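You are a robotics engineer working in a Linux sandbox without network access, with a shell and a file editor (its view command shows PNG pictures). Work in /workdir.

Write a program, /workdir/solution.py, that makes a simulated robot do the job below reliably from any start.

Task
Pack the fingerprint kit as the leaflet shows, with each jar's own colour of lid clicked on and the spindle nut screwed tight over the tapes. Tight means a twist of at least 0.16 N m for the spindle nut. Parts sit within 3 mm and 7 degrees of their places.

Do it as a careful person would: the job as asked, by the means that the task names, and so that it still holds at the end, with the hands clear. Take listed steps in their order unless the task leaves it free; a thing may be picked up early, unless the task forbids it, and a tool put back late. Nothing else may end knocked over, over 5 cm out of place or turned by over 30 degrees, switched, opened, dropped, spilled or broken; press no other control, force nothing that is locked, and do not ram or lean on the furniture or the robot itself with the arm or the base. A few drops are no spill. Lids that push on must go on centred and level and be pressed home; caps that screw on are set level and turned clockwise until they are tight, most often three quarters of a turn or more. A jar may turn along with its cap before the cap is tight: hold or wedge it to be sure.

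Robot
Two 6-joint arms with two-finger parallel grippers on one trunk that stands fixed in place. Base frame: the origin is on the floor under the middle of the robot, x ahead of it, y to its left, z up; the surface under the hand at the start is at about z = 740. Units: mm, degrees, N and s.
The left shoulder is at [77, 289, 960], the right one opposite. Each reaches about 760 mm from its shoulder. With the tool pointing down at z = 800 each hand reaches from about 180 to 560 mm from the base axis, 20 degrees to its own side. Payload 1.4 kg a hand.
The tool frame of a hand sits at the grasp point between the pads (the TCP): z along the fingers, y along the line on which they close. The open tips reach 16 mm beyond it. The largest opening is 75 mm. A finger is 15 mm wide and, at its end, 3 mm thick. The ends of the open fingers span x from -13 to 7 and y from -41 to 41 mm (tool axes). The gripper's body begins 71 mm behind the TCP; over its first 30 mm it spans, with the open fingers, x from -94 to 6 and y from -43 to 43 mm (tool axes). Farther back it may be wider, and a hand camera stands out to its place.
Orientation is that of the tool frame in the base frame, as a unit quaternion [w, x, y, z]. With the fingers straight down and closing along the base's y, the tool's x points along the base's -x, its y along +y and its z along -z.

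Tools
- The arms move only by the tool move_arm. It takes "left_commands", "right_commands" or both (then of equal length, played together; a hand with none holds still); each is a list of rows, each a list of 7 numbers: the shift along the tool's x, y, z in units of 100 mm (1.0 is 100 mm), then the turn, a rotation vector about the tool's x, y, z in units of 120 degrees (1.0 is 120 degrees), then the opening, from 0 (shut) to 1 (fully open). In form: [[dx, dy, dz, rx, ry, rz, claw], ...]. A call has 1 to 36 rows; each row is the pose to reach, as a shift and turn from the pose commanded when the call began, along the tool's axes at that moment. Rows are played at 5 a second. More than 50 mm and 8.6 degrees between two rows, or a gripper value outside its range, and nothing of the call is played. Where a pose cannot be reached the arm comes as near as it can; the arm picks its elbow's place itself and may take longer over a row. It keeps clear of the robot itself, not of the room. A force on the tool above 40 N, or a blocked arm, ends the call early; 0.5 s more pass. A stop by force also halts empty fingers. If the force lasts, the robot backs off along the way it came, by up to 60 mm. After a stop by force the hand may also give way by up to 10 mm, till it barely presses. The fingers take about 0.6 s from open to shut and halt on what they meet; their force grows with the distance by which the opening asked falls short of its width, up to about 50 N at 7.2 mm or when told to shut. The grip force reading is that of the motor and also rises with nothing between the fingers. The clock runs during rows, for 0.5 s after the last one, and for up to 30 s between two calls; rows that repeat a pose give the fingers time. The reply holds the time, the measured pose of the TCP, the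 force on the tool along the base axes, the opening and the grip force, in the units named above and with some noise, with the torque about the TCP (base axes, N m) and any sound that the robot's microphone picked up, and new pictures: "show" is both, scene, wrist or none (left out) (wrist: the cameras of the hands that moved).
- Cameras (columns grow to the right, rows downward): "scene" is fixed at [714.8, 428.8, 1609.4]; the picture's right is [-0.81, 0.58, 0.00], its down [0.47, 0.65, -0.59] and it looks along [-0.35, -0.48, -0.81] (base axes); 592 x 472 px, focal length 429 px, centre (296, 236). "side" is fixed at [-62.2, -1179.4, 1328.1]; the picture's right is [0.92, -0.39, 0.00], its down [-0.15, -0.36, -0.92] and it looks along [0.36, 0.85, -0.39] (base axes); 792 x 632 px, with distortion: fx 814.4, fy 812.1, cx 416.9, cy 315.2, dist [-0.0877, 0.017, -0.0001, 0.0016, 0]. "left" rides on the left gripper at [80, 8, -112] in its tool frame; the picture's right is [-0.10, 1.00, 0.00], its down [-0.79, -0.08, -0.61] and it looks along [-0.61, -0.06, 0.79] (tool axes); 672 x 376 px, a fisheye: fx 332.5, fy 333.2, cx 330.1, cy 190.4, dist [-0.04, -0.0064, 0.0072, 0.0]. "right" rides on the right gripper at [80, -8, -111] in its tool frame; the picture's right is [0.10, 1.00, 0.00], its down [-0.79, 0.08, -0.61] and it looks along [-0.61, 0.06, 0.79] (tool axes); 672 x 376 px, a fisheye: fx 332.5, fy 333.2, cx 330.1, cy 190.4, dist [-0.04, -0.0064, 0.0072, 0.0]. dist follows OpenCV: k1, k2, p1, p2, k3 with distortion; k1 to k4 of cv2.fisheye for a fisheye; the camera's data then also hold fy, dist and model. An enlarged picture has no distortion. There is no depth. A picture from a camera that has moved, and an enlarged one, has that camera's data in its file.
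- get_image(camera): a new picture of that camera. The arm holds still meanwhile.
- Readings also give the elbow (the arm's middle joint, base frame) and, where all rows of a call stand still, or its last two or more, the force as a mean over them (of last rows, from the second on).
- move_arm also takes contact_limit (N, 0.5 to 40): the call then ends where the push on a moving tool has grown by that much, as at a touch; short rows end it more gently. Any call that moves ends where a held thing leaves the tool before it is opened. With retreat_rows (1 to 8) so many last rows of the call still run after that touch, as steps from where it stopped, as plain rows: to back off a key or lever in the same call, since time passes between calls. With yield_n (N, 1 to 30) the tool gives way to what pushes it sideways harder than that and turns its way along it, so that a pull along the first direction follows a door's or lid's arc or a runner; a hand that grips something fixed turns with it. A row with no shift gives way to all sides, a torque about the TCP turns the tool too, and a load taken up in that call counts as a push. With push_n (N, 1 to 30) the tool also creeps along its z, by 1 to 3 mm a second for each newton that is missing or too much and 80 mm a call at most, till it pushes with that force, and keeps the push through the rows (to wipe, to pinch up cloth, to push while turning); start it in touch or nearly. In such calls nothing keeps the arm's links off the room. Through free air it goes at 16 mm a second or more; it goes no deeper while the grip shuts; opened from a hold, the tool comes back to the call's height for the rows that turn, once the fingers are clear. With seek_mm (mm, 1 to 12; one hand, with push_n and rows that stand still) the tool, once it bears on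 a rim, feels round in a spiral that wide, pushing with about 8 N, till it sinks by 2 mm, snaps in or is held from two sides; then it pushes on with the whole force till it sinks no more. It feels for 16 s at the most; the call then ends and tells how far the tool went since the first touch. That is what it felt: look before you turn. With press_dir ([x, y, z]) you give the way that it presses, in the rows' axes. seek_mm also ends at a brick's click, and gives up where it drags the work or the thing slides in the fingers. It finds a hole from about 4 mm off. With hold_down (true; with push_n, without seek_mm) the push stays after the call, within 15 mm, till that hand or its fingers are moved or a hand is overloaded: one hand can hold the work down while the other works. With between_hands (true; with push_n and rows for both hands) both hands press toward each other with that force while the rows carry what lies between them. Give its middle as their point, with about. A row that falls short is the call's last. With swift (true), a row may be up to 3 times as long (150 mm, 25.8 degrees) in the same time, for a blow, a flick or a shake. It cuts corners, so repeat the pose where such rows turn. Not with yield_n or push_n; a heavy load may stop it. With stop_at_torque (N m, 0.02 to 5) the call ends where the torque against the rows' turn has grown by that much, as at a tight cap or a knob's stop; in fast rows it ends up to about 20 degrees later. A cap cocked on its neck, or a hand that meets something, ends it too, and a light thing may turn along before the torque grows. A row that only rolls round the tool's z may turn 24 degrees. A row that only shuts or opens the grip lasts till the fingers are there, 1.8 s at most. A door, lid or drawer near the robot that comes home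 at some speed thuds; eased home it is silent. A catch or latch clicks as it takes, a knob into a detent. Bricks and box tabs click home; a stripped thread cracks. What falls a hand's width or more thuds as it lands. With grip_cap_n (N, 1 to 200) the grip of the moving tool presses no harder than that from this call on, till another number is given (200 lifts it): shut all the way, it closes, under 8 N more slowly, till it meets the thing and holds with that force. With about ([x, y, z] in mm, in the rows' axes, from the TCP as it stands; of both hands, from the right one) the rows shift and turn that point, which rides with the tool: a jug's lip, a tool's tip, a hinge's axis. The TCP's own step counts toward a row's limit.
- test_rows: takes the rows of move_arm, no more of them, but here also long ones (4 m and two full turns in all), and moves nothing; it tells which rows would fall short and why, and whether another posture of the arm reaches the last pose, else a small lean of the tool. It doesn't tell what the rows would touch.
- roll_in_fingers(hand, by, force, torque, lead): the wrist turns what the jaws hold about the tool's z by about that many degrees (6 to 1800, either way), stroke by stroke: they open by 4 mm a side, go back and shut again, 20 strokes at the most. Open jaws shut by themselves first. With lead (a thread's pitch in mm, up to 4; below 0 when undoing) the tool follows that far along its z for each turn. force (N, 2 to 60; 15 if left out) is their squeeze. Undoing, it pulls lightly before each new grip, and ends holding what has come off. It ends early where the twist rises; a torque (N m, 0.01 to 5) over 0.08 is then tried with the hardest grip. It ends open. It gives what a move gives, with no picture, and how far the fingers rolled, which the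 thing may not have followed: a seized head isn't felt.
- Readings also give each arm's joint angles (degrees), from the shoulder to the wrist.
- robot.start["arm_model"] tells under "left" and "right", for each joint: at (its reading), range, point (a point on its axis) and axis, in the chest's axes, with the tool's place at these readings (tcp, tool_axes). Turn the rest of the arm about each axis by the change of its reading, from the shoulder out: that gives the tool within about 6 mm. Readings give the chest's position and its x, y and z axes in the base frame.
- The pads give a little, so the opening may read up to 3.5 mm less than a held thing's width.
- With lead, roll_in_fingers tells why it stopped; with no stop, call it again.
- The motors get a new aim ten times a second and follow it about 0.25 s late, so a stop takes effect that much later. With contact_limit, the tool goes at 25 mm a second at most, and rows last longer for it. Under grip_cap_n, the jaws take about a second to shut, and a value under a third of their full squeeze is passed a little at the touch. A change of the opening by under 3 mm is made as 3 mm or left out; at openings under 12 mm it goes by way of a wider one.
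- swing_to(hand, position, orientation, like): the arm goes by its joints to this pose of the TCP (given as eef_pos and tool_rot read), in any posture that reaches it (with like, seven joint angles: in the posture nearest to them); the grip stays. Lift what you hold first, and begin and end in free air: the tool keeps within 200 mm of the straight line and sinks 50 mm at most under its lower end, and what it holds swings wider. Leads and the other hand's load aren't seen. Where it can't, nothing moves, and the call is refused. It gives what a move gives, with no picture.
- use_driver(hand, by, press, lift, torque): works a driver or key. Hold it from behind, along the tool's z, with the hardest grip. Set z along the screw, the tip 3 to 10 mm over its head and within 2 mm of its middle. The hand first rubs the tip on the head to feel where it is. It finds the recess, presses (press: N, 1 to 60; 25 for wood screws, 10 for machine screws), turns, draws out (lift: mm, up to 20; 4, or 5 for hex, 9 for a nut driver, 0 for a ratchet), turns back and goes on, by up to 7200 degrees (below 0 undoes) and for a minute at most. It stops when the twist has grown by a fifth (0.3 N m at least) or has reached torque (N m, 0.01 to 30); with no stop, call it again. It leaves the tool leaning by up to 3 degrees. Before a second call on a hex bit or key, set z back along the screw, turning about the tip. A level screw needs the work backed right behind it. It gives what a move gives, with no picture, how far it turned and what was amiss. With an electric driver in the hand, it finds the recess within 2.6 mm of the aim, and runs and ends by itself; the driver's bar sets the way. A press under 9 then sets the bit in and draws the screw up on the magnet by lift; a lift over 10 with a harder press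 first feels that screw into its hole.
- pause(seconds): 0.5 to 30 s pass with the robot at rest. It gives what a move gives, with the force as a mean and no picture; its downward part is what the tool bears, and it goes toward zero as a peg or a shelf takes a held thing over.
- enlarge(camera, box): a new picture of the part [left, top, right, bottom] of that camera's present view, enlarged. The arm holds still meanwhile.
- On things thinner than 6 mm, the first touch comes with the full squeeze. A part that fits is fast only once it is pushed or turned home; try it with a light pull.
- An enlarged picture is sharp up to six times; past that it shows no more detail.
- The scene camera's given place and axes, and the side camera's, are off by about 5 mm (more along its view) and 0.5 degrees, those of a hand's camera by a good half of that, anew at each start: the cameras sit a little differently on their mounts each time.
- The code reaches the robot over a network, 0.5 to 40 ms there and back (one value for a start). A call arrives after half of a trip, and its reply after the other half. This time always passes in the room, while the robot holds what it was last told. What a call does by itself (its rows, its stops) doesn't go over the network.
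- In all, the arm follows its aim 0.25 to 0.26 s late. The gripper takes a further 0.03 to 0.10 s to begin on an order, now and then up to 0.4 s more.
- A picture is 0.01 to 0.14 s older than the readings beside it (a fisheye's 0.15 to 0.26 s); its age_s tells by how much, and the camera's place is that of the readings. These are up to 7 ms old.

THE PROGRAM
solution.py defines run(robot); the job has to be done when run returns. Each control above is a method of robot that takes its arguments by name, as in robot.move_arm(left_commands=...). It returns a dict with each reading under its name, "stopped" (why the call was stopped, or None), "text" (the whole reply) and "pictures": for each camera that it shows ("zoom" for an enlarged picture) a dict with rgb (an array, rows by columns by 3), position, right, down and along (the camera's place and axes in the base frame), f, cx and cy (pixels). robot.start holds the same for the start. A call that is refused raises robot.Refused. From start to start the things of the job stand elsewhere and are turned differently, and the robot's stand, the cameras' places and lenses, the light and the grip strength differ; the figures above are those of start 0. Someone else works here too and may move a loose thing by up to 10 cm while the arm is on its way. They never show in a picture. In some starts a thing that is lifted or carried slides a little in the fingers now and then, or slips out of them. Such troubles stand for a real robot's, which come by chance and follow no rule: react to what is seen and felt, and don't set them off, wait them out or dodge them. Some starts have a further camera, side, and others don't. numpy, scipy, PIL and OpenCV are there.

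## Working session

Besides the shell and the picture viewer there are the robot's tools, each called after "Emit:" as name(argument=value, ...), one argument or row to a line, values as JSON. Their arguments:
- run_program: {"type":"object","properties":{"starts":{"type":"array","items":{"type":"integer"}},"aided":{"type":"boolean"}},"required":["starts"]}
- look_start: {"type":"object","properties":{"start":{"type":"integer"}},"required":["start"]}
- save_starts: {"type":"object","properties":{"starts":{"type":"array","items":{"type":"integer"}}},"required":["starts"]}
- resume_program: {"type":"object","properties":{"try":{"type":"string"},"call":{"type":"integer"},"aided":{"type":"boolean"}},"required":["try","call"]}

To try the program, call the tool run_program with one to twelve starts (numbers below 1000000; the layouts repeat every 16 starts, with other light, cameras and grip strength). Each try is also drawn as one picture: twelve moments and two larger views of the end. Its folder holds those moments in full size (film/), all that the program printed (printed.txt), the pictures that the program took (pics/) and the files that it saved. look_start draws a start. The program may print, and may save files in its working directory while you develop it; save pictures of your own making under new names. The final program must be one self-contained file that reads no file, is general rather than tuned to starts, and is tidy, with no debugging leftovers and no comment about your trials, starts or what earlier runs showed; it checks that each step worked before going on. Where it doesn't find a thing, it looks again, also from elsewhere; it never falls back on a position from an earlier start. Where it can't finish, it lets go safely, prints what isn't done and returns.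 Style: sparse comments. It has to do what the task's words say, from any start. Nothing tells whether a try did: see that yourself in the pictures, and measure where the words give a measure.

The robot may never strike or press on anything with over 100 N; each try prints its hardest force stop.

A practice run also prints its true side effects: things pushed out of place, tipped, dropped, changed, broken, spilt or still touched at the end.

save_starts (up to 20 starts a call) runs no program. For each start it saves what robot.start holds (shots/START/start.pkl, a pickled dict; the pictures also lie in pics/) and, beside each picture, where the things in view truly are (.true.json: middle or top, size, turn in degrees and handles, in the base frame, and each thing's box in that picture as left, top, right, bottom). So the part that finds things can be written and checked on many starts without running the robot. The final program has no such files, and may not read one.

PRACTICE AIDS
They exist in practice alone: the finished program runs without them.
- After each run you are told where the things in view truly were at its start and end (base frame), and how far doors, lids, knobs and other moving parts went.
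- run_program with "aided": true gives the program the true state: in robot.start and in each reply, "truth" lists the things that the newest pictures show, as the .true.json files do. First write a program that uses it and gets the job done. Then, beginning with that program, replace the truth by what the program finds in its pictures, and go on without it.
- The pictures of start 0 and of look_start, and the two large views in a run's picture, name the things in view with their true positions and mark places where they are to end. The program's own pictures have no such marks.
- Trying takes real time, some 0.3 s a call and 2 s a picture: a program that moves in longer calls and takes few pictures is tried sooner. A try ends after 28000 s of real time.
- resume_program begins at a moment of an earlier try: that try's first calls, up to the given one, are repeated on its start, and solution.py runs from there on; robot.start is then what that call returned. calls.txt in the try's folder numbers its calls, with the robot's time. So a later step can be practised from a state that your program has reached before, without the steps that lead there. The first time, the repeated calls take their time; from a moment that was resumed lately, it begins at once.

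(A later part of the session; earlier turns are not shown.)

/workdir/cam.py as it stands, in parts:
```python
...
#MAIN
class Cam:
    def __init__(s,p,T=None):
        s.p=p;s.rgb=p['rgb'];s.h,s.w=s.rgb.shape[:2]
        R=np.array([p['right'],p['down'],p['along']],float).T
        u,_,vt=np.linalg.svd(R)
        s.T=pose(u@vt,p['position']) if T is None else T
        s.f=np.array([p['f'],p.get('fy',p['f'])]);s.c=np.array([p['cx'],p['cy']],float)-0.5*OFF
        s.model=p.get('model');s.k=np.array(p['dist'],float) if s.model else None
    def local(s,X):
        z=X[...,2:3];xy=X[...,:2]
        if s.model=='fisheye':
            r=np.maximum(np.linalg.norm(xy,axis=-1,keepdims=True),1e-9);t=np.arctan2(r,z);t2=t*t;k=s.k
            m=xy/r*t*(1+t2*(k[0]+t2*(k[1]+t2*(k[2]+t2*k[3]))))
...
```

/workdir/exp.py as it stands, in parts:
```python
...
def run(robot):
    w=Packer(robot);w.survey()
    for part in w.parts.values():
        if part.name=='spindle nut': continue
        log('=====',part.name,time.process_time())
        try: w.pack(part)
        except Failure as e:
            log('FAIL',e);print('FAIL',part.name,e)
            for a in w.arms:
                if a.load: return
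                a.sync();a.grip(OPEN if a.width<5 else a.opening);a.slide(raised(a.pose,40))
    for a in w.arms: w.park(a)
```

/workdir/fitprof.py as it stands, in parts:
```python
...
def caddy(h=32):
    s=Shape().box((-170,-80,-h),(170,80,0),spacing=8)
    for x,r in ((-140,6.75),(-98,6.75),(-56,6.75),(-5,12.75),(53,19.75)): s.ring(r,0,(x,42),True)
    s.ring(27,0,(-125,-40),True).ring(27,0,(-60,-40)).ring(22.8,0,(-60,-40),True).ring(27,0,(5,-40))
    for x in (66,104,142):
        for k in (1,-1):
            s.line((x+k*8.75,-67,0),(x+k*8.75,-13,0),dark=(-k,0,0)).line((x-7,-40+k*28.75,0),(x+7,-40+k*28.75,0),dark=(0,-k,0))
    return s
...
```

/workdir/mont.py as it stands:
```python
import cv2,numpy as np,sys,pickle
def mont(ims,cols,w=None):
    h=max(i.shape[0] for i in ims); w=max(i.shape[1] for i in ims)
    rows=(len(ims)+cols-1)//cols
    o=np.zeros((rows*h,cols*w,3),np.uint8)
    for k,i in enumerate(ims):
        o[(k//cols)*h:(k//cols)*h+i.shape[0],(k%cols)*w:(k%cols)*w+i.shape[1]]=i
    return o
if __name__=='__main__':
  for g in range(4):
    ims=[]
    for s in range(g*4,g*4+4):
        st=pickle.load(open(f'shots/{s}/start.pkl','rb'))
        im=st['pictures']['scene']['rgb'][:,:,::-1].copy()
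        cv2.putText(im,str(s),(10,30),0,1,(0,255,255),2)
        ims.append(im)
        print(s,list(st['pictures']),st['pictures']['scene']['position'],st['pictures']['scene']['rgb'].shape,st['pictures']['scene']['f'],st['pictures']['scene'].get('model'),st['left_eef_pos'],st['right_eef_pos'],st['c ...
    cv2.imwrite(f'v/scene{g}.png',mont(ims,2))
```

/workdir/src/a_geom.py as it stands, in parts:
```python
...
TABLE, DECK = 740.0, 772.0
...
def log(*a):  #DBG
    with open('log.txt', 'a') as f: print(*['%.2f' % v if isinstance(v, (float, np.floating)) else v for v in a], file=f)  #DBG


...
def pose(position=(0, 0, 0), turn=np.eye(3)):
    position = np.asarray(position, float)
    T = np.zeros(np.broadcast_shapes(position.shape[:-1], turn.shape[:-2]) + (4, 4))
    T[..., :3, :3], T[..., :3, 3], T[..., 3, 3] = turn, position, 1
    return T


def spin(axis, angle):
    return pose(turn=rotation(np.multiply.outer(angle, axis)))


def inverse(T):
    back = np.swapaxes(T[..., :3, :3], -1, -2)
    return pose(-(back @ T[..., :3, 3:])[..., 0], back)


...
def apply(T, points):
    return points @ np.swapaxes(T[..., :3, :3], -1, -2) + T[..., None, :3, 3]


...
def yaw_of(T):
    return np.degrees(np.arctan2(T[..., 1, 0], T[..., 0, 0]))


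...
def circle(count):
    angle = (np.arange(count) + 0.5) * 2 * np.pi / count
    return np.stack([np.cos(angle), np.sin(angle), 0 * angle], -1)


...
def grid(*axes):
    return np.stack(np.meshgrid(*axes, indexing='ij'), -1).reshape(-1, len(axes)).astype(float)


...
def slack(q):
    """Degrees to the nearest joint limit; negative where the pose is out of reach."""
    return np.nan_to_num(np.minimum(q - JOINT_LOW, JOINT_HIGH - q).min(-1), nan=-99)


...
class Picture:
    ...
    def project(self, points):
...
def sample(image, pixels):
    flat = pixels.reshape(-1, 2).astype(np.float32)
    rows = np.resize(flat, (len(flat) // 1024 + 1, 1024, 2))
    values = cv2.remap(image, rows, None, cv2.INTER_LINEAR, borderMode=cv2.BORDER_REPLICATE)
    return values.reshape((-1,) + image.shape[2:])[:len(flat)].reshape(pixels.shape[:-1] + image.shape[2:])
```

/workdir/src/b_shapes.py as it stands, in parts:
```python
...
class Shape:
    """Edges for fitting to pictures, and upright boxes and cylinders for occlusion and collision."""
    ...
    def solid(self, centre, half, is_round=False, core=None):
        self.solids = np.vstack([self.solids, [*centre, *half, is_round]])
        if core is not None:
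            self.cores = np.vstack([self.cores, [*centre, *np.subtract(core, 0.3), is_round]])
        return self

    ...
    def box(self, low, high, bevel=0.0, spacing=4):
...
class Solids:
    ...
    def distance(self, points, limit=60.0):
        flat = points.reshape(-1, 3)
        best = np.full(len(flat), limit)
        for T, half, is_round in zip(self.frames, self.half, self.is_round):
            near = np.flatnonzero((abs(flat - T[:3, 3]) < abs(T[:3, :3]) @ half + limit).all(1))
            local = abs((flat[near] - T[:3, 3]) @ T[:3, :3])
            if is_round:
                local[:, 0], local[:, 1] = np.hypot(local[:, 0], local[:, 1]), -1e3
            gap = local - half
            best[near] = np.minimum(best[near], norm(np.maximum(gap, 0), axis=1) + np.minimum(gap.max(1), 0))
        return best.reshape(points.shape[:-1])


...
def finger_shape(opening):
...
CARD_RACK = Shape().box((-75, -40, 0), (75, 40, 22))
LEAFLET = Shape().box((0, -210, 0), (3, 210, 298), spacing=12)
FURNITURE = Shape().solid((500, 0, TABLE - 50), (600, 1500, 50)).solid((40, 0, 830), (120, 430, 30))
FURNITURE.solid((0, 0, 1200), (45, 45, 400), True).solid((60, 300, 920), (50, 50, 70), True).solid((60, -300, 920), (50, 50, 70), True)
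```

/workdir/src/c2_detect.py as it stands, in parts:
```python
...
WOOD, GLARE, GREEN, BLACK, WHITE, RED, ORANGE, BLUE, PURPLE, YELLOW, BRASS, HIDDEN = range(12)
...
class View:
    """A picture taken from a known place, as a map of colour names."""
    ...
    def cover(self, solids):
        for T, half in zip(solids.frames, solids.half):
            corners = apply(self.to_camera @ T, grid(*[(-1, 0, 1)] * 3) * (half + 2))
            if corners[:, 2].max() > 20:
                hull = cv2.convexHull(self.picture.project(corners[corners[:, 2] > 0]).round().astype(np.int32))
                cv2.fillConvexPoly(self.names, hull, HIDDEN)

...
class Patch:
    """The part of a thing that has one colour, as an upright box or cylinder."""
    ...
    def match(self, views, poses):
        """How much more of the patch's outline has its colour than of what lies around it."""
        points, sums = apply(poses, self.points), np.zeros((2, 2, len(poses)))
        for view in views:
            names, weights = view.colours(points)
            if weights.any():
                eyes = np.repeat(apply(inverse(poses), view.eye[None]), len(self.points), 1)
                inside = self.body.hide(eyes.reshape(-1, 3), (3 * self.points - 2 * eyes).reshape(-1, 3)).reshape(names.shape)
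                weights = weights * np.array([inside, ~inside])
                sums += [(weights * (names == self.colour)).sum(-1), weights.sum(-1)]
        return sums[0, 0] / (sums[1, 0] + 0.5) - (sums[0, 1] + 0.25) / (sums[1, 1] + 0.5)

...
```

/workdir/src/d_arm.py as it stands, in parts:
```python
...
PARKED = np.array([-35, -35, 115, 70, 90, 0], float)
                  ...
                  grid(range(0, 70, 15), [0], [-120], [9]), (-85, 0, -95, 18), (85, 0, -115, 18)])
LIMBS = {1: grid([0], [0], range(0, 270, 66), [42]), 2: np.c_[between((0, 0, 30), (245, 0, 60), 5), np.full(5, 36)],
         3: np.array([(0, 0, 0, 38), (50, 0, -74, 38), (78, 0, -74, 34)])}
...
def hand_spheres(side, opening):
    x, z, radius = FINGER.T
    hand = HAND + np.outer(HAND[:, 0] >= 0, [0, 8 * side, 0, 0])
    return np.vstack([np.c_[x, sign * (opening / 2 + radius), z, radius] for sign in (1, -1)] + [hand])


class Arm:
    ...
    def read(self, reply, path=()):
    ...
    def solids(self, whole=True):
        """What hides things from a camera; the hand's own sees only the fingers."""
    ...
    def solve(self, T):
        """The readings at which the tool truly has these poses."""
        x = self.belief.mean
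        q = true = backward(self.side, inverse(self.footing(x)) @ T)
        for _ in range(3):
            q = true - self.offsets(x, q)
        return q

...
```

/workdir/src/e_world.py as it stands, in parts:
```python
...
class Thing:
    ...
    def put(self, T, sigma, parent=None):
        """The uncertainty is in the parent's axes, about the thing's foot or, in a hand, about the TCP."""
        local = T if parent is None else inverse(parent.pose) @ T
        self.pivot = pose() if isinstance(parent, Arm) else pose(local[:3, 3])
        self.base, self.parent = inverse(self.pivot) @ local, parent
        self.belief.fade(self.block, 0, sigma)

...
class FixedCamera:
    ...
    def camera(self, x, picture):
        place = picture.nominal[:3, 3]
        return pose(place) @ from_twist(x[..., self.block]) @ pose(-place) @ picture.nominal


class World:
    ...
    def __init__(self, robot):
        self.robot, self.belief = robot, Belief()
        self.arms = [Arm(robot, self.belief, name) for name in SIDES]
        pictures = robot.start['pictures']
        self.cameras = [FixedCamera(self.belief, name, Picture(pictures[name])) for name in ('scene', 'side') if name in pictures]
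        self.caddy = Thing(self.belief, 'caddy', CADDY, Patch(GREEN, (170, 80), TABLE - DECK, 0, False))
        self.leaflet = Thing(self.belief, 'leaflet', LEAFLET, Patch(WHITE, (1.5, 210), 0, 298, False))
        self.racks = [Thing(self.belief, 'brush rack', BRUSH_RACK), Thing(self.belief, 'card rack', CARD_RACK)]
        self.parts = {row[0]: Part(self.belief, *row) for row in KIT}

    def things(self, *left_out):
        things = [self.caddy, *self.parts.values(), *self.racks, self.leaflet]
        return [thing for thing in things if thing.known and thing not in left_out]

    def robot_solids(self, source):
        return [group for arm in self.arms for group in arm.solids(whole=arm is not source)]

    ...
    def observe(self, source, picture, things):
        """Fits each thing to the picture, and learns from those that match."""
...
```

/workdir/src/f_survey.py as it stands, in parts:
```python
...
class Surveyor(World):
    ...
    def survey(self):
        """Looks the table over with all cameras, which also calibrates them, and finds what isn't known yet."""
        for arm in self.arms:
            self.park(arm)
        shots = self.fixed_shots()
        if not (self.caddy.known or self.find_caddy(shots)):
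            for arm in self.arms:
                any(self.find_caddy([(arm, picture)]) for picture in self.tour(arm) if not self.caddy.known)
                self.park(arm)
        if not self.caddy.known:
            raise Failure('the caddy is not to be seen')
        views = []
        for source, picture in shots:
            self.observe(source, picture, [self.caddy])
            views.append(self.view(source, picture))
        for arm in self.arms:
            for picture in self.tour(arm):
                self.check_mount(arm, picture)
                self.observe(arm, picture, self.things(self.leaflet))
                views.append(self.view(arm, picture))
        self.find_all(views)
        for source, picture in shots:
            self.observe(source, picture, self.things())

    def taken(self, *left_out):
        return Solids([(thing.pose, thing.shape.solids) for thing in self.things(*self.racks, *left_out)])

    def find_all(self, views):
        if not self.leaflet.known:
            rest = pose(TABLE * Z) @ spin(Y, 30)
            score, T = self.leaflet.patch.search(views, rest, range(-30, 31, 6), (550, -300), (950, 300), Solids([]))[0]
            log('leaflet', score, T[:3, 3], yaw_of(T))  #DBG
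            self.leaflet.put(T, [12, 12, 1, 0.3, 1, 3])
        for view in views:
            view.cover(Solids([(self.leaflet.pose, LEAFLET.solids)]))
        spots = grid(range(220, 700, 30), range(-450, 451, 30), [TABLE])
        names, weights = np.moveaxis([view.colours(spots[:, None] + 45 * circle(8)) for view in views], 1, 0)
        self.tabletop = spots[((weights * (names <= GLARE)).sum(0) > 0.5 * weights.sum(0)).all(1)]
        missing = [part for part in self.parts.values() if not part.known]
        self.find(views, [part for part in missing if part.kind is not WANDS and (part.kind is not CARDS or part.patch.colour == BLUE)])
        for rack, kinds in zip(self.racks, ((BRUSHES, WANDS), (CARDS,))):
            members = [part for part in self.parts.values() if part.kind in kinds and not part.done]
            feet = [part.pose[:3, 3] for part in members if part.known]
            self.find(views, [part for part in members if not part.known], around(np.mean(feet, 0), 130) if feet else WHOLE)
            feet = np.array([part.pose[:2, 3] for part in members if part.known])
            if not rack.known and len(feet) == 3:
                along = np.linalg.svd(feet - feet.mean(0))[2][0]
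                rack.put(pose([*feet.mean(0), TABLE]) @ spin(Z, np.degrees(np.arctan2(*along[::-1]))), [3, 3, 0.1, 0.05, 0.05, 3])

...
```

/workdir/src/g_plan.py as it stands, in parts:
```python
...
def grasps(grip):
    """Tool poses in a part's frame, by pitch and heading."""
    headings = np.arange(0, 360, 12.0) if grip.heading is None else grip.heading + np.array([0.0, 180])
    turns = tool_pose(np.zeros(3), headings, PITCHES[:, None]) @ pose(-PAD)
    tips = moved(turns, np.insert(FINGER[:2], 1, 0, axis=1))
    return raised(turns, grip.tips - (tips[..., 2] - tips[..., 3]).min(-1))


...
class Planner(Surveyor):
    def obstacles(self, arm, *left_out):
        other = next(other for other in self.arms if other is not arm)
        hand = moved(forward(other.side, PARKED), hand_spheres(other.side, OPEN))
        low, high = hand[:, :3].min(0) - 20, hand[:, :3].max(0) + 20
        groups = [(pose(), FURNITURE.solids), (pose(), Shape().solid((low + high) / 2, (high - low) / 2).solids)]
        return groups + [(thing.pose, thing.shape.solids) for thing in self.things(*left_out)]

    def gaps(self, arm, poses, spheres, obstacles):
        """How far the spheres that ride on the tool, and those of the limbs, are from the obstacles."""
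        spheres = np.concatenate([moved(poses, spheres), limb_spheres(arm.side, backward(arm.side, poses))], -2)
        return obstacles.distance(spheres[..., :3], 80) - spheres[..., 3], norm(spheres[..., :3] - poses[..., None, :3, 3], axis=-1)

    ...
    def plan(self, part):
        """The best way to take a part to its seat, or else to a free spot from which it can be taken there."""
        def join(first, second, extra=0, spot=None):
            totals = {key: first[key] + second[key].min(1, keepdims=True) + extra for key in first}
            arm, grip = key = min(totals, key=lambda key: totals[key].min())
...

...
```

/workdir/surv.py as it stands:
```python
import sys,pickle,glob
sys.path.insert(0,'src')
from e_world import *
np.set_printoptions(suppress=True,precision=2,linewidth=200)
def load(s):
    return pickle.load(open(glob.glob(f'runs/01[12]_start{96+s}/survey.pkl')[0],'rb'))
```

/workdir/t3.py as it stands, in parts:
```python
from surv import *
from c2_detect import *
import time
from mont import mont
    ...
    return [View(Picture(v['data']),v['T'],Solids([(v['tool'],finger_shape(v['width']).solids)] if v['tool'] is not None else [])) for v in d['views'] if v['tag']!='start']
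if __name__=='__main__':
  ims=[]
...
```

```bash
cd /workdir && cat > off.py <<'E'
import sys,os
from surv import *
from h_job import *
import a_geom,time
class R:
    def __init__(s,n): s.start=pickle.load(open(f'shots/{n}/start.pkl','rb'))
def world(s,cls=None):
    w=(cls or Packer)(R(s));d=load(s);t=d['truth'][0]
    w.caddy.put(pose([*t['centre'][:2],DECK])@spin(Z,t['yaw']),[.1]*6)
    for a in w.arms:a.q=PARKED.copy()
    f=f'v/world{s}.pkl'
    if not os.path.exists(f):
        V=[View(Picture(v['data']),v['T'],Solids([(v['tool'],finger_shape(v['width']).solids)] if v['tool'] is not None else w.robot_solids(None))) for v in d['views'] if v['tag']!='start']
        w.find_all(V);pickle.dump(({t.name:t.pose for t in w.things()},w.tabletop),open(f,'wb'))
    P,w.tabletop=pickle.load(open(f,'rb'))
    for t in [*w.parts.values(),*w.racks,w.leaflet]:
        if t.name in P:t.put(P[t.name],[.1]*6)
        else: print('missing',t.name)
    TT=np.array([t['centre'][:2] for t in d['truth']])
    bad=[p.name for p in w.parts.values() if p.known and p.name not in('red lid','spindle nut') and norm(TT-p.pose[:2,3],axis=1).min()>7]
    if bad:print('BAD',bad)
    return w
if __name__=='__main__':
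  for s in map(int,sys.argv[1:]):
    w=world(s);t0=time.time();line=''
    for p in w.parts.values():
        line+=' '+''.join(x[0] if i==0 and ' ' in p.name else x[:3] for i,x in enumerate(p.name.split()))+':'
        try:
          for k in range(3):
            pl=w.plan(p);line+='%s%.0f/%.0f'%(pl.arm.name[0].upper(),np.degrees(np.arcsin(-pl.grasp[2,0])),pl.cost)
            if pl.spot is None:break
            p.put(pl.spot,[.1]*6);line+='>'
        except Failure as e: line+='FAIL'
        p.put(w.caddy.pose@p.seat,[.1]*6)
    print(s,line,'%.0fs'%(time.time()-t0))
E
export OMP_NUM_THREADS=1; rm -f v/world*.pkl; (python3 off.py 0 1 2 3 4 5 6 7 > v/o1.txt 2>&1 &  python3 off.py 8 9 10 11 12 13 14 15 > v/o2.txt 2>&1; wait); cat v/o1.txt v/o2.txt; grep leaflet log.txt | head -20; rm log.txt
```

```text
0  bjar:FAIL wjar:FAIL rjar:FAIL blid:FAIL wlid:FAIL rlid:FAIL wcar:FAIL bcar:FAIL ibox:FAIL ltap:FAIL utap:FAIL snut:FAIL tor:FAIL lou:FAIL obru:FAIL ibru:FAIL wan:FAIL 29s
1  bjar:FAIL wjar:FAIL rjar:FAIL blid:FAIL wlid:FAIL rlid:FAIL wcar:FAIL bcar:FAIL ibox:FAIL ltap:FAIL utap:FAIL snut:FAIL tor:FAIL lou:FAIL obru:FAIL ibru:FAIL wan:FAIL 28s
BAD ['white jar']
2  bjar:FAIL wjar:FAIL rjar:FAIL blid:FAIL wlid:FAIL rlid:FAIL wcar:FAIL bcar:FAIL ibox:FAIL ltap:FAIL utap:FAIL snut:FAIL tor:FAIL lou:FAIL obru:FAIL ibru:FAIL wan:FAIL 35s
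3  bjar:FAIL wjar:FAIL rjar:FAIL blid:FAIL wlid:FAIL rlid:FAIL wcar:FAIL bcar:FAIL ibox:FAIL ltap:FAIL utap:FAIL snut:FAIL tor:FAIL lou:FAIL obru:FAIL ibru:FAIL wan:FAIL 35s
BAD ['white jar']
4  bjar:FAIL wjar:FAIL rjar:FAIL blid:FAIL wlid:FAIL rlid:FAIL wcar:FAIL bcar:FAIL ibox:FAIL ltap:FAIL utap:FAIL snut:FAIL tor:FAIL lou:FAIL obru:FAIL ibru:FAIL wan:FAIL 35s
BAD ['white lid']
5  bjar:FAIL wjar:FAIL rjar:FAIL blid:FAIL wlid:FAIL rlid:FAIL wcar:FAIL bcar:FAIL ibox:FAIL ltap:FAIL utap:FAIL snut:FAIL tor:FAIL lou:FAIL obru:FAIL ibru:FAIL wan:FAIL 36s
BAD ['white jar', 'white cards']
6  bjar:FAIL wjar:FAIL rjar:FAIL blid:FAIL wlid:FAIL rlid:FAIL wcar:FAIL bcar:FAIL ibox:FAIL ltap:FAIL utap:FAIL snut:FAIL tor:FAIL lou:FAIL obru:FAIL ibru:FAIL wan:FAIL 33s
7  bjar:FAIL wjar:FAIL rjar:FAIL blid:FAIL wlid:FAIL rlid:FAIL wcar:FAIL bcar:FAIL ibox:FAIL ltap:FAIL utap:FAIL snut:FAIL tor:FAIL lou:FAIL obru:FAIL ibru:FAIL wan:FAIL 30s
BAD ['white jar']
8  bjar:FAIL wjar:FAIL rjar:FAIL blid:FAIL wlid:FAIL rlid:FAIL wcar:FAIL bcar:FAIL ibox:FAIL ltap:FAIL utap:FAIL snut:FAIL tor:FAIL lou:FAIL obru:FAIL ibru:FAIL wan:FAIL 27s
9  bjar:FAIL wjar:FAIL rjar:FAIL blid:FAIL wlid:FAIL rlid:FAIL wcar:FAIL bcar:FAIL ibox:FAIL ltap:FAIL utap:FAIL snut:FAIL tor:FAIL lou:FAIL obru:FAIL ibru:FAIL wan:FAIL 20s
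BAD ['white jar']
10  bjar:FAIL wjar:FAIL rjar:FAIL blid:FAIL wlid:FAIL rlid:FAIL wcar:FAIL bcar:FAIL ibox:FAIL ltap:FAIL utap:FAIL snut:FAIL tor:FAIL lou:FAIL obru:FAIL ibru:FAIL wan:FAIL 28s
11  bjar:FAIL wjar:FAIL rjar:FAIL blid:FAIL wlid:FAIL rlid:FAIL wcar:FAIL bcar:FAIL ibox:FAIL ltap:FAIL utap:FAIL snut:FAIL tor:FAIL lou:FAIL obru:FAIL ibru:FAIL wan:FAIL 34s
BAD ['white jar']
12  bjar:FAIL wjar:FAIL rjar:FAIL blid:FAIL wlid:FAIL rlid:FAIL wcar:FAIL bcar:FAIL ibox:FAIL ltap:FAIL utap:FAIL snut:FAIL tor:FAIL lou:FAIL obru:FAIL ibru:FAIL wan:FAIL 34s
BAD ['black cards']
13  bjar:FAIL wjar:FAIL rjar:FAIL blid:FAIL wlid:FAIL rlid:FAIL wcar:FAIL bcar:FAIL ibox:FAIL ltap:FAIL utap:FAIL snut:FAIL tor:FAIL lou:FAIL obru:FAIL ibru:FAIL wan:FAIL 28s
BAD ['white jar']
14  bjar:FAIL wjar:FAIL rjar:FAIL blid:FAIL wlid:FAIL rlid:FAIL wcar:FAIL bcar:FAIL ibox:FAIL ltap:FAIL utap:FAIL snut:FAIL tor:FAIL lou:FAIL obru:FAIL ibru:FAIL wan:FAIL 35s
15  bjar:FAIL wjar:FAIL rjar:FAIL blid:FAIL wlid:FAIL rlid:FAIL wcar:FAIL bcar:FAIL ibox:FAIL ltap:FAIL utap:FAIL snut:FAIL tor:FAIL lou:FAIL obru:FAIL ibru:FAIL wan:FAIL 34s
leaflet 0.57 [628.14   1.72 740.  ] -7.50
leaflet 0.59 [ 603.73 -141.85  740.  ] 4.50
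leaflet 0.53 [707.73  10.15 740.  ] 4.50
leaflet 0.56 [701.56 117.39 740.  ] -13.50
leaflet 0.59 [636.14 214.28 740.  ] 7.50
leaflet 0.53 [700.14 -42.28 740.  ] -7.50
leaflet 0.46 [620.75 133.58 740.  ] -10.50
leaflet 0.55 [555.73 -34.15 740.  ] -4.50
leaflet 0.60 [ 715.53 -166.05  740.  ] -1.50
leaflet 0.63 [621.13 -24.51 740.  ] -12.00
leaflet 0.51 [812.1  210.88 740.  ] -39.00
leaflet 0.50 [695.73 125.85 740.  ] -4.50
leaflet 0.54 [667.6 -48.1 740. ] -3.00
leaflet 0.44 [ 587.5 -136.   740. ] 0.00
leaflet 0.64 [819.15 359.02 740.  ] -18.00
leaflet 0.54 [655.73 -18.15 740.  ] -4.50
```

```bash
cd /workdir && sed -i 's/best = np.full(len(flat), limit)/best = np.full(len(flat), float(limit))/' src/b_shapes.py && cat > t6.py <<'E'
from t3 import *
ims=[]
for s,x in ((4,[622.13,-28.43,-9.8]),(13,[755.47,35.1,-6.1])):
    v=[v for v in load(s)['views'] if v['src']=='side'][-1];p=Picture(v['data']);T=pose([x[0],x[1],740])@spin(Z,x[2])@spin(Y,30)
    G=grid(np.arange(320,-20,-.5),np.arange(230,-230,-.5));P=apply(T,np.c_[0*G[:,0],G[:,1],G[:,0]])
    im=sample(p.rgb,p.project(apply(inverse(v['T']),P))).reshape(680,920,3)[:,:,::-1].copy()
    for a in range(-220,230,20):
        for b in range(0,320,20): cv2.circle(im,(2*(230-a),2*(320-b)),2 if a%100==0 or b%100==0 else 1,(255,0,0) if a and b else (0,0,255),-1)
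    ims.append(im)
cv2.imwrite('v/a.png',mont(ims,2))
E
python3 t6.py
```

```text
(no output)
```

View /workdir/v/a.png

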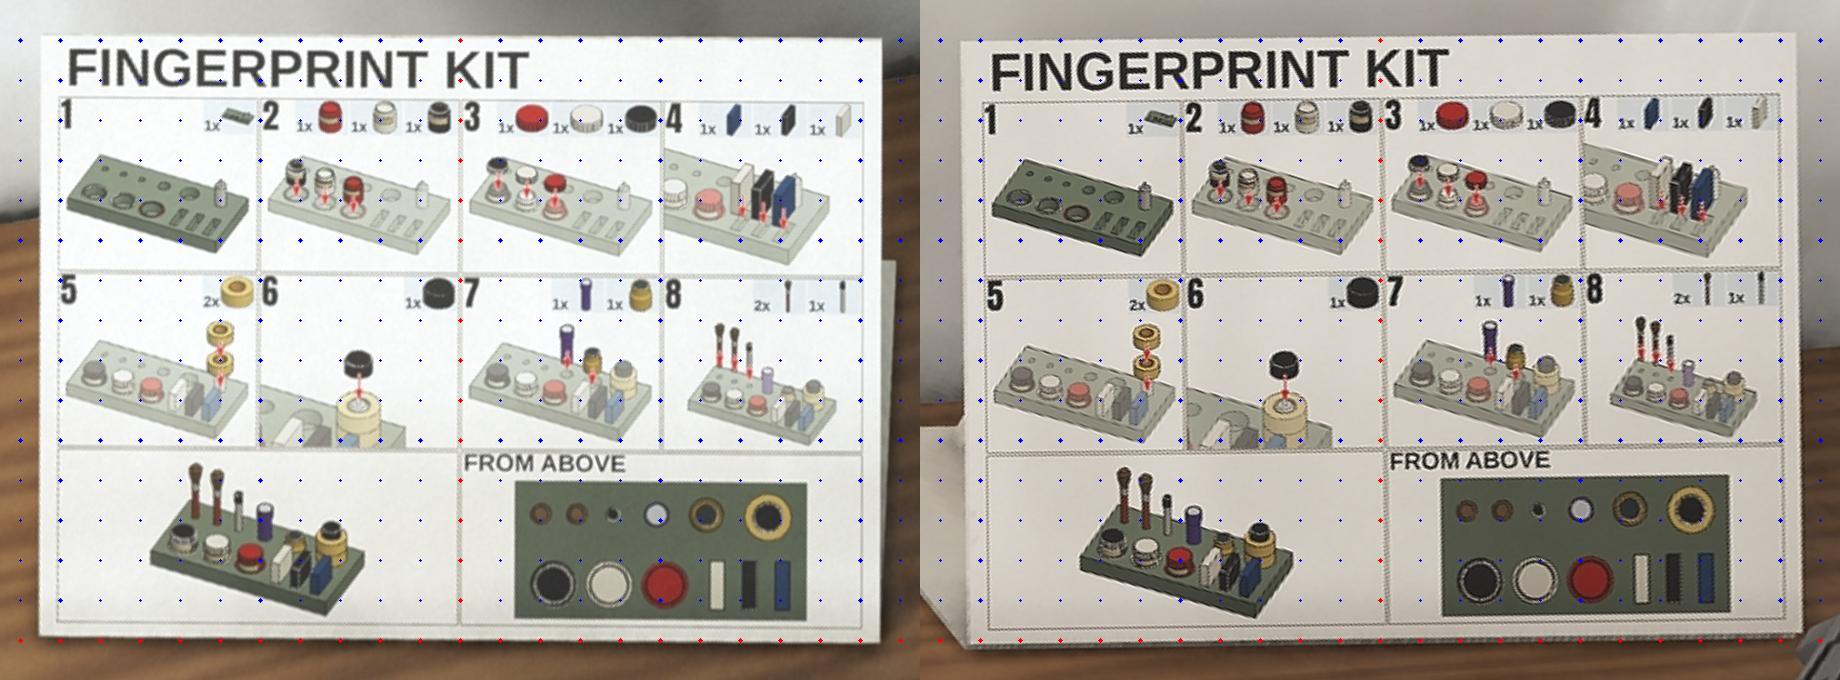

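```bash
cd /workdir && python3 - <<'E'
s=open('src/b_shapes.py').read()
s=s.replace("LEAFLET = Shape().box((0, -210, 0), (3, 210, 298), spacing=12)","LEAFLET = Shape().box((0, -109, 0), (2, 311, 300), spacing=12).box((-0.2, -73, 11), (0, 73, 80), spacing=7)")
open('src/b_shapes.py','w').write(s)
s=open('src/e_world.py').read()
s=s.replace("Patch(WHITE, (1.5, 210), 0, 298, False)","Patch(GREEN, (1, 73), 11, 80, False)")
open('src/e_world.py','w').write(s)
s=open('src/f_survey.py').read()
s=s.replace("range(-30, 31, 6), (550, -300), (950, 300), Solids([]))[0]","range(-30, 31, 10), (500, -400), (900, 250), self.taken())[0]")
s=s.replace("self.leaflet.put(T, [12, 12, 1, 0.3, 1, 3])","self.leaflet.put(T, [6, 6, 1, 0.3, 1, 5])\n            for source, picture in shots:\n                self.observe(source, picture, [self.leaflet])\n            log('leaflet', self.leaflet.pose[:3, 3], yaw_of(self.leaflet.pose))  #DBG")
s=s.replace("def find_all(self, views):","def find_all(self, views, shots):").replace("self.find_all(views)","self.find_all(views, shots)")
open('src/f_survey.py','w').write(s)
s=open('off.py').read()
s=s.replace("w.find_all(V);","w.find_all(V,[(Cam(v),Picture(v['data'])) for v in d['views'] if v['src'] in('scene','side')]);")
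s=s.replace("def world","class Cam:\n    def __init__(s,v):s.T=v['T'];s.name=v['src']\n    def camera(s,x,p):return s.T+0*x[...,:1,None]\nWorld.save=lambda *a:0\ndef world")
open('off.py','w').write(s)
E
export OMP_NUM_THREADS=1; rm -f v/world*.pkl; (python3 off.py 0 1 2 3 4 5 6 7 > v/o1.txt 2>&1 &  python3 off.py 8 9 10 11 12 13 14 15 > v/o2.txt 2>&1; wait); cat v/o1.txt v/o2.txt; grep ^leaflet log.txt | head -40 | paste - -; rm log.txt
```

```text
BAD ['white jar']
0  bjar:FAIL wjar:FAIL rjar:FAIL blid:FAIL wlid:FAIL rlid:FAIL wcar:FAIL bcar:FAIL ibox:FAIL ltap:FAIL utap:FAIL snut:FAIL tor:FAIL lou:FAIL obru:FAIL ibru:FAIL wan:FAIL 34s
1  bjar:FAIL wjar:FAIL rjar:FAIL blid:FAIL wlid:FAIL rlid:FAIL wcar:FAIL bcar:FAIL ibox:FAIL ltap:FAIL utap:FAIL snut:FAIL tor:FAIL lou:FAIL obru:FAIL ibru:FAIL wan:FAIL 36s
BAD ['white lid']
2  bjar:FAIL wjar:FAIL rjar:FAIL blid:FAIL wlid:FAIL rlid:FAIL wcar:FAIL bcar:FAIL ibox:FAIL ltap:FAIL utap:FAIL snut:FAIL tor:FAIL lou:FAIL obru:FAIL ibru:FAIL wan:FAIL 42s
BAD ['white jar', 'white lid']
3  bjar:FAIL wjar:FAIL rjar:FAIL blid:FAIL wlid:FAIL rlid:FAIL wcar:FAIL bcar:FAIL ibox:FAIL ltap:FAIL utap:FAIL snut:FAIL tor:FAIL lou:FAIL obru:FAIL ibru:FAIL wan:FAIL 38s
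BAD ['white jar']
4  bjar:FAIL wjar:FAIL rjar:FAIL blid:FAIL wlid:FAIL rlid:FAIL wcar:FAIL bcar:FAIL ibox:FAIL ltap:FAIL utap:FAIL snut:FAIL tor:FAIL lou:FAIL obru:FAIL ibru:FAIL wan:FAIL 38s
BAD ['white jar']
5  bjar:FAIL wjar:FAIL rjar:FAIL blid:FAIL wlid:FAIL rlid:FAIL wcar:FAIL bcar:FAIL ibox:FAIL ltap:FAIL utap:FAIL snut:FAIL tor:FAIL lou:FAIL obru:FAIL ibru:FAIL wan:FAIL 36s
BAD ['black lid', 'white lid', 'black cards']
6  bjar:FAIL wjar:FAIL rjar:FAIL blid:FAIL wlid:FAIL rlid:FAIL wcar:FAIL bcar:FAIL ibox:FAIL ltap:FAIL utap:FAIL snut:FAIL tor:FAIL lou:FAIL obru:FAIL ibru:FAIL wan:FAIL 35s
7  bjar:FAIL wjar:FAIL rjar:FAIL blid:FAIL wlid:FAIL rlid:FAIL wcar:FAIL bcar:FAIL ibox:FAIL ltap:FAIL utap:FAIL snut:FAIL tor:FAIL lou:FAIL obru:FAIL ibru:FAIL wan:FAIL 31s
BAD ['black jar', 'white lid']
8  bjar:FAIL wjar:FAIL rjar:FAIL blid:FAIL wlid:FAIL rlid:FAIL wcar:FAIL bcar:FAIL ibox:FAIL ltap:FAIL utap:FAIL snut:FAIL tor:FAIL lou:FAIL obru:FAIL ibru:FAIL wan:FAIL 33s
BAD ['white jar']
9  bjar:FAIL wjar:FAIL rjar:FAIL blid:FAIL wlid:FAIL rlid:FAIL wcar:FAIL bcar:FAIL ibox:FAIL ltap:FAIL utap:FAIL snut:FAIL tor:FAIL lou:FAIL obru:FAIL ibru:FAIL wan:FAIL 27s
BAD ['white lid']
10  bjar:FAIL wjar:FAIL rjar:FAIL blid:FAIL wlid:FAIL rlid:FAIL wcar:FAIL bcar:FAIL ibox:FAIL ltap:FAIL utap:FAIL snut:FAIL tor:FAIL lou:FAIL obru:FAIL ibru:FAIL wan:FAIL 34s
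11  bjar:FAIL wjar:FAIL rjar:FAIL blid:FAIL wlid:FAIL rlid:FAIL wcar:FAIL bcar:FAIL ibox:FAIL ltap:FAIL utap:FAIL snut:FAIL tor:FAIL lou:FAIL obru:FAIL ibru:FAIL wan:FAIL 37s
BAD ['white jar']
12  bjar:FAIL wjar:FAIL rjar:FAIL blid:FAIL wlid:FAIL rlid:FAIL wcar:FAIL bcar:FAIL ibox:FAIL ltap:FAIL utap:FAIL snut:FAIL tor:FAIL lou:FAIL obru:FAIL ibru:FAIL wan:FAIL 40s
BAD ['black cards']
13  bjar:FAIL wjar:FAIL rjar:FAIL blid:FAIL wlid:FAIL rlid:FAIL wcar:FAIL bcar:FAIL ibox:FAIL ltap:FAIL utap:FAIL snut:FAIL tor:FAIL lou:FAIL obru:FAIL ibru:FAIL wan:FAIL 30s
BAD ['white lid']
14  bjar:FAIL wjar:FAIL rjar:FAIL blid:FAIL wlid:FAIL rlid:FAIL wcar:FAIL bcar:FAIL ibox:FAIL ltap:FAIL utap:FAIL snut:FAIL tor:FAIL lou:FAIL obru:FAIL ibru:FAIL wan:FAIL 37s
15  bjar:FAIL wjar:FAIL rjar:FAIL blid:FAIL wlid:FAIL rlid:FAIL wcar:FAIL bcar:FAIL ibox:FAIL ltap:FAIL utap:FAIL snut:FAIL tor:FAIL lou:FAIL obru:FAIL ibru:FAIL wan:FAIL 35s
leaflet 0.72 [ 615.32 -321.28  740.  ] 4.50	leaflet 0.67 [ 612.38 -195.28  740.  ] -1.50
leaflet [ 614.16 -325.36  743.  ] 4.01	leaflet [ 610.89 -192.63  743.15] -2.70
leaflet 0.72 [ 715.95 -177.53  740.  ] 4.50	leaflet [ 716.32 -175.45  741.5 ] 2.82
leaflet 0.67 [707.5  -66.99 740.  ] 8.50	leaflet [698.96 -63.79 742.1 ] 0.02
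leaflet 0.73 [655.67  45.73 740.  ] 7.00	leaflet [655.66  41.88 743.01] 6.41
leaflet 0.72 [ 695.84 -150.77  740.  ] -5.00	leaflet [ 694.22 -154.07  743.03] -4.65
leaflet 0.75 [612.38 -40.03 740.  ] -1.50	leaflet [609.27 -41.46 744.06] -1.88
leaflet 0.65 [ 552.01 -213.72  740.  ] 1.50	leaflet [ 550.2  -212.82  743.47] 0.32
leaflet 0.81 [ 713.  -273.3  740. ] -0.50	leaflet [ 710.82 -275.01  742.95] -0.59
leaflet 0.71 [ 604.13 -134.23  740.  ] -10.50	leaflet [ 602.78 -126.95  743.32] -10.24
leaflet 0.75 [744.66 -68.18 740.  ] -3.00	leaflet [743.31 -65.18 743.67] -5.02
leaflet 0.65 [690.   -92.57 740.  ] 0.50	leaflet [689.01 -95.71 742.76] 2.08
leaflet 0.71 [ 669.98 -238.31  740.  ] 5.50	leaflet [ 665.96 -240.25  743.57] 1.00
leaflet 0.73 [ 589.38 -250.1   740.  ] -1.00	leaflet [ 584.76 -251.37  743.59] -1.81
leaflet 0.70 [ 618.25 -324.75  740.  ] 6.00	leaflet [ 613.07 -318.24  742.81] 2.45
leaflet 0.71 [ 658.48 -195.18  740.  ] 5.50	leaflet [ 653.57 -192.98  743.54] -2.26
```

```bash
cd /workdir && sed -i 's/rest = pose(TABLE \* Z) @ spin(Y, 30)/rest = pose((TABLE + 3) * Z) @ spin(Y, 30)/' src/f_survey.py && cat > t7.py <<'E'
from off import *
for s in (0,2,3,4,5,6,8,9,10,12,13,14):
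    w=world(s);TT=np.array([t['centre'][:2] for t in load(s)['truth']])
    print(s,[(p.name,p.pose[:2,3].round()) for p in w.parts.values() if p.name not in('red lid','spindle nut') and norm(TT-p.pose[:2,3],axis=1).min()>7])
w=world(1);p=w.parts['black jar'];a=w.arms[0];g=p.kind.grips[0];P=p.pose@grasps(g)[6]
q=a.solve(P);print(slack(q));gaps,far=w.gaps(a,P[0],hand_spheres(1,54),Solids(w.obstacles(a,p)));print(gaps)
E
python3 t7.py | grep -v BAD
```

```text
0 [('white jar', array([ 678., -413.]))]
2 [('white lid', array([749., 134.]))]
3 [('white jar', array([ 717., -128.])), ('white lid', array([570.,  76.]))]
4 [('white jar', array([678., 150.]))]
5 [('white jar', array([789., 202.]))]
6 [('black lid', array([ 717., -291.])), ('white lid', array([617.,  37.])), ('black cards', array([ 438., -347.]))]
8 [('black jar', array([ 628., -280.])), ('white lid', array([661.,  97.]))]
9 [('white jar', array([719., 111.]))]
10 [('white lid', array([652., 336.]))]
12 [('white jar', array([ 801., -371.]))]
13 [('black cards', array([ 551., -295.]))]
14 [('white lid', array([689.,  50.]))]
[ 43.66  43.19  42.98  43.02  43.33  43.87  44.64  45.57  46.64  42.83  31.11  19.08   6.73  -5.96 -18.98 -32.29 -45.82 -59.5  -54.79 -41.15 -27.68 -14.46  -1.56  11.02  23.26  35.17  46.79  46.26
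  45.23  44.35]
[ 25.    25.    29.    31.    34.7   37.5   36.5   41.2   44.8   46.    48.5   52.    54.    57.    59.5   62.    65.    68.    70.5   72.    69.    69.    70.    71.    71.    25.    25.    29.
  31.    34.7   37.5   36.5   41.2   44.8   46.    48.5   52.    54.    57.    59.5   62.    65.    68.    70.5   72.    69.    69.    70.    71.    68.03  65.83  69.    69.    69.    69.    69.
  69.    69.    69.    69.    69.    69.    69.    69.    69.    69.    69.    69.    69.    69.    50.    50.    50.    71.    71.    71.    71.    71.    62.    62.   -72.   -17.99  38.    38.
  38.    44.    44.    44.    44.    44.    42.    42.    46.  ]
```

```bash
cd /workdir && python3 - <<'E'
s=open('src/b_shapes.py').read()
s=s.replace("FURNITURE = Shape()","LEAFLET.solid((60, 101, 150), (58, 200, 150))\nFURNITURE = Shape()",1)
open('src/b_shapes.py','w').write(s)
s=open('src/d_arm.py').read()
s=s.replace("range(0, 270, 66), [42]","range(135, 270, 65), [42]")
open('src/d_arm.py','w').write(s)
s=open('src/e_world.py').read()
s=s.replace("return [group for arm in self.arms for group in arm.solids(whole=arm is not source)]","return [(pose(), FURNITURE.solids[1:])] + [group for arm in self.arms for group in arm.solids(whole=arm is not source)]")
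open('src/e_world.py','w').write(s)
s=open('src/c2_detect.py').read()
s=s.replace("sums[0, 0] / (sums[1, 0] + 0.5) - (sums[0, 1] + 0.25) / (sums[1, 1] + 0.5)","sums[0, 0] / (sums[1, 0] + 6) - (sums[0, 1] + 6) / (sums[1, 1] + 12)")
open('src/c2_detect.py','w').write(s)
s=open('src/f_survey.py').read()
s=s.replace("view.cover(Solids([(self.leaflet.pose, LEAFLET.solids)]))","view.cover(Solids([(self.leaflet.pose, LEAFLET.solids[:1] + [0, 0, 0, 3, 8, 5, 0])]))")
s=s.replace('''        return Solids([(thing.pose, thing.shape.solids) for thing in self.things(*self.racks, *left_out)])
''','''        groups = [(thing.pose, thing.shape.solids) for thing in self.things(*self.racks, *left_out)]
        if self.leaflet.known:
            groups.append((self.leaflet.pose, Shape().solid((150, 101, 100), (165, 225, 200)).solids))
        return Solids(groups)
''')
open('src/f_survey.py','w').write(s)
s=open('off.py').read()
s=s.replace("Solids([(v['tool'],finger_shape(v['width']).solids)] if","Solids([(pose(),FURNITURE.solids[1:]),(v['tool'],finger_shape(v['width']).solids)] if")
open('off.py','w').write(s)
E
export OMP_NUM_THREADS=1; rm -f v/world*.pkl; (python3 off.py 0 1 2 3 4 5 6 7 > v/o1.txt 2>&1 &  python3 off.py 8 9 10 11 12 13 14 15 > v/o2.txt 2>&1; wait); cat v/o1.txt v/o2.txt; grep ^found log.txt | awk '{for(i=2;i<=NF;i++) if($i ~ /^0\./){ if($i<0.45) print; break}}'; rm log.txt
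```

```text
0  bjar:L-10/8 wjar:L-15/8 rjar:L10/8 blid:L25/11 wlid:R20/10 rlid:L20/11 wcar:R-0/1 bcar:R-0/1 ibox:R-0/2 ltap:R-15/8 utap:R-15/7 snut:L20/7 tor:R-0/1 lou:R15/11 obru:L-0/0 ibru:L-0/0 wan:L-5/0 10s
1  bjar:L30/9 wjar:L15/8 rjar:L-10/8 blid:L45/15 wlid:L20/10 rlid:L15/10 wcar:R25/4 bcar:R25/4 ibox:R30/5 ltap:R-15/6 utap:R-10/5 snut:R15/7 tor:R-5/1 lou:R20/11 obru:L45/7 ibru:L40/6 wan:L30/4 7s
2  bjar:L-10/8 wjar:L15/8 rjar:R-10/8 blid:L35/12 wlid:L15/10 rlid:R35/13 wcar:R10/1 bcar:R15/2 ibox:R10/1 ltap:R30/10 utap:R-10/6 snut:R-15/6 tor:R20/2 lou:R20/12 obru:L20/2 ibru:L25/3 wan:L35/8 7s
3  bjar:L-15/7 wjar:L-10/8 rjar:L-10/8 blid:L15/11 wlid:L-10/10 rlid:R15/10 wcar:R-0/1 bcar:R-0/1 ibox:R-0/1 ltap:R-15/6 utap:R-10/6 snut:R30/9 tor:R-5/0 lou:R-20/11 obru:L-0/0 ibru:L5/0 wan:L5/0 10s
4  bjar:R-10/8 wjar:L30/9 rjar:L20/8 blid:R15/10 wlid:L30/11 rlid:R15/10 wcar:R15/2 bcar:R20/3 ibox:R30/5 ltap:R10/7 utap:R10/6 snut:R-15/7 tor:R-5/0 lou:R15/12 obru:L40/6 ibru:L30/4 wan:L-15/3 9s
5  bjar:R50/14 wjar:L40/11 rjar:L40/12 blid:L50/19 wlid:R30/11 rlid:L35/13 wcar:R50/11 bcar:R5/12>L25/4 ibox:R-0/12>L25/4 ltap:R35/11 utap:L10/6 snut:R50/22 tor:R20/2 lou:R30/12 obru:L45/7 ibru:L35/5 wan:L35/5 10s
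BAD ['upper tape']
6  bjar:L-15/7 wjar:L-10/8 rjar:L-10/7 blid:L-20/11 wlid:L15/10 rlid:L-10/10 wcar:R-0/1 bcar:R-0/1 ibox:R-0/1 ltap:R-15/7 utap:R-10/5 snut:R-15/6 tor:R-0/0 lou:R10/12 obru:L-0/0 ibru:L-0/0 wan:L-0/0 10s
7  bjar:L35/11 wjar:L25/9 rjar:R15/8 blid:R15/10 wlid:L25/11 rlid:L30/12 wcar:R-0/0 bcar:R-0/1 ibox:R5/1 ltap:R-15/7 utap:R-10/5 snut:R-15/6 tor:R30/4 lou:R-5/12 obru:L40/6 ibru:L30/4 wan:L-15/2 8s
8  bjar:L25/9 wjar:L10/8 rjar:L-10/8 blid:L25/11 wlid:L10/11 rlid:L15/10 wcar:R-0/0 bcar:R-0/0 ibox:R-0/1 ltap:R15/8 utap:R15/6 snut:R-15/6 tor:R-5/0 lou:R-5/12 obru:L30/3 ibru:L20/2 wan:L-10/1 10s
9  bjar:L25/9 wjar:L30/9 rjar:L-10/7 blid:L-15/10 wlid:L15/10 rlid:L40/14 wcar:R10/1 bcar:R10/1 ibox:R10/1 ltap:R-15/6 utap:R10/6 snut:R20/7 tor:R-0/0 lou:R30/12 obru:L20/2 ibru:L15/1 wan:L-5/1 9s
10  bjar:L15/8 wjar:L-10/8 rjar:L-15/7 blid:L15/10 wlid:L15/11 rlid:L20/10 wcar:R15/2 bcar:R10/1 ibox:R5/1 ltap:R-15/7 utap:R-10/5 snut:L-15/6 tor:L10/1 lou:R25/12 obru:L25/3 ibru:L20/2 wan:L-5/1 9s
11  bjar:L15/8 wjar:L10/8 rjar:L-10/8 blid:L15/11 wlid:L15/10 rlid:R15/10 wcar:R20/3 bcar:R30/6 ibox:R45/9 ltap:R-15/8 utap:R-10/7 snut:R-15/8 tor:R5/1 lou:R20/11 obru:L-5/1 ibru:L5/0 wan:L-10/1 10s
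12  bjar:L35/11 wjar:L15/8 rjar:L25/9 blid:L15/10 wlid:L20/11 rlid:R15/10 wcar:R-0/0 bcar:R-0/1 ibox:R-0/0 ltap:R10/7 utap:R-10/6 snut:R-15/7 tor:R-5/1 lou:R10/12 obru:L35/5 ibru:L30/4 wan:L40/9 7s
BAD ['black cards']
13  bjar:L-10/8 wjar:L-15/8 rjar:L15/8 blid:L50/22 wlid:L15/10 rlid:L40/18 wcar:R15/2 bcar:R10/1 ibox:R10/1 ltap:R20/8 utap:R20/7 snut:FAIL tor:R40/6 lou:R30/12 obru:L25/3 ibru:L25/3 wan:L-25/6 11s
14  bjar:L20/9 wjar:L-10/7 rjar:L15/8 blid:L-15/10 wlid:L30/12 rlid:L15/10 wcar:R-0/1 bcar:R-0/1 ibox:R-0/1 ltap:R-10/6 utap:R-10/5 snut:R-15/6 tor:R20/3 lou:R10/12 obru:L5/0 ibru:L5/0 wan:L10/1 8s
15  bjar:L-15/8 wjar:L-10/8 rjar:L40/11 blid:L20/10 wlid:L-15/11 rlid:R-15/10 wcar:R-0/1 bcar:R-0/1 ibox:R-0/1 ltap:R-10/7 utap:R-10/6 snut:R-15/6 tor:R-0/0 lou:R-15/10 obru:L-0/0 ibru:L5/0 wan:L5/0 9s
found white cards 0.43 [ 345.   -355.67] 72.50
found lower tape 0.41 [ 199.5 -260. ] 0.00
found upper tape 0.27 [ 235.5  -149.75] 0.00
```

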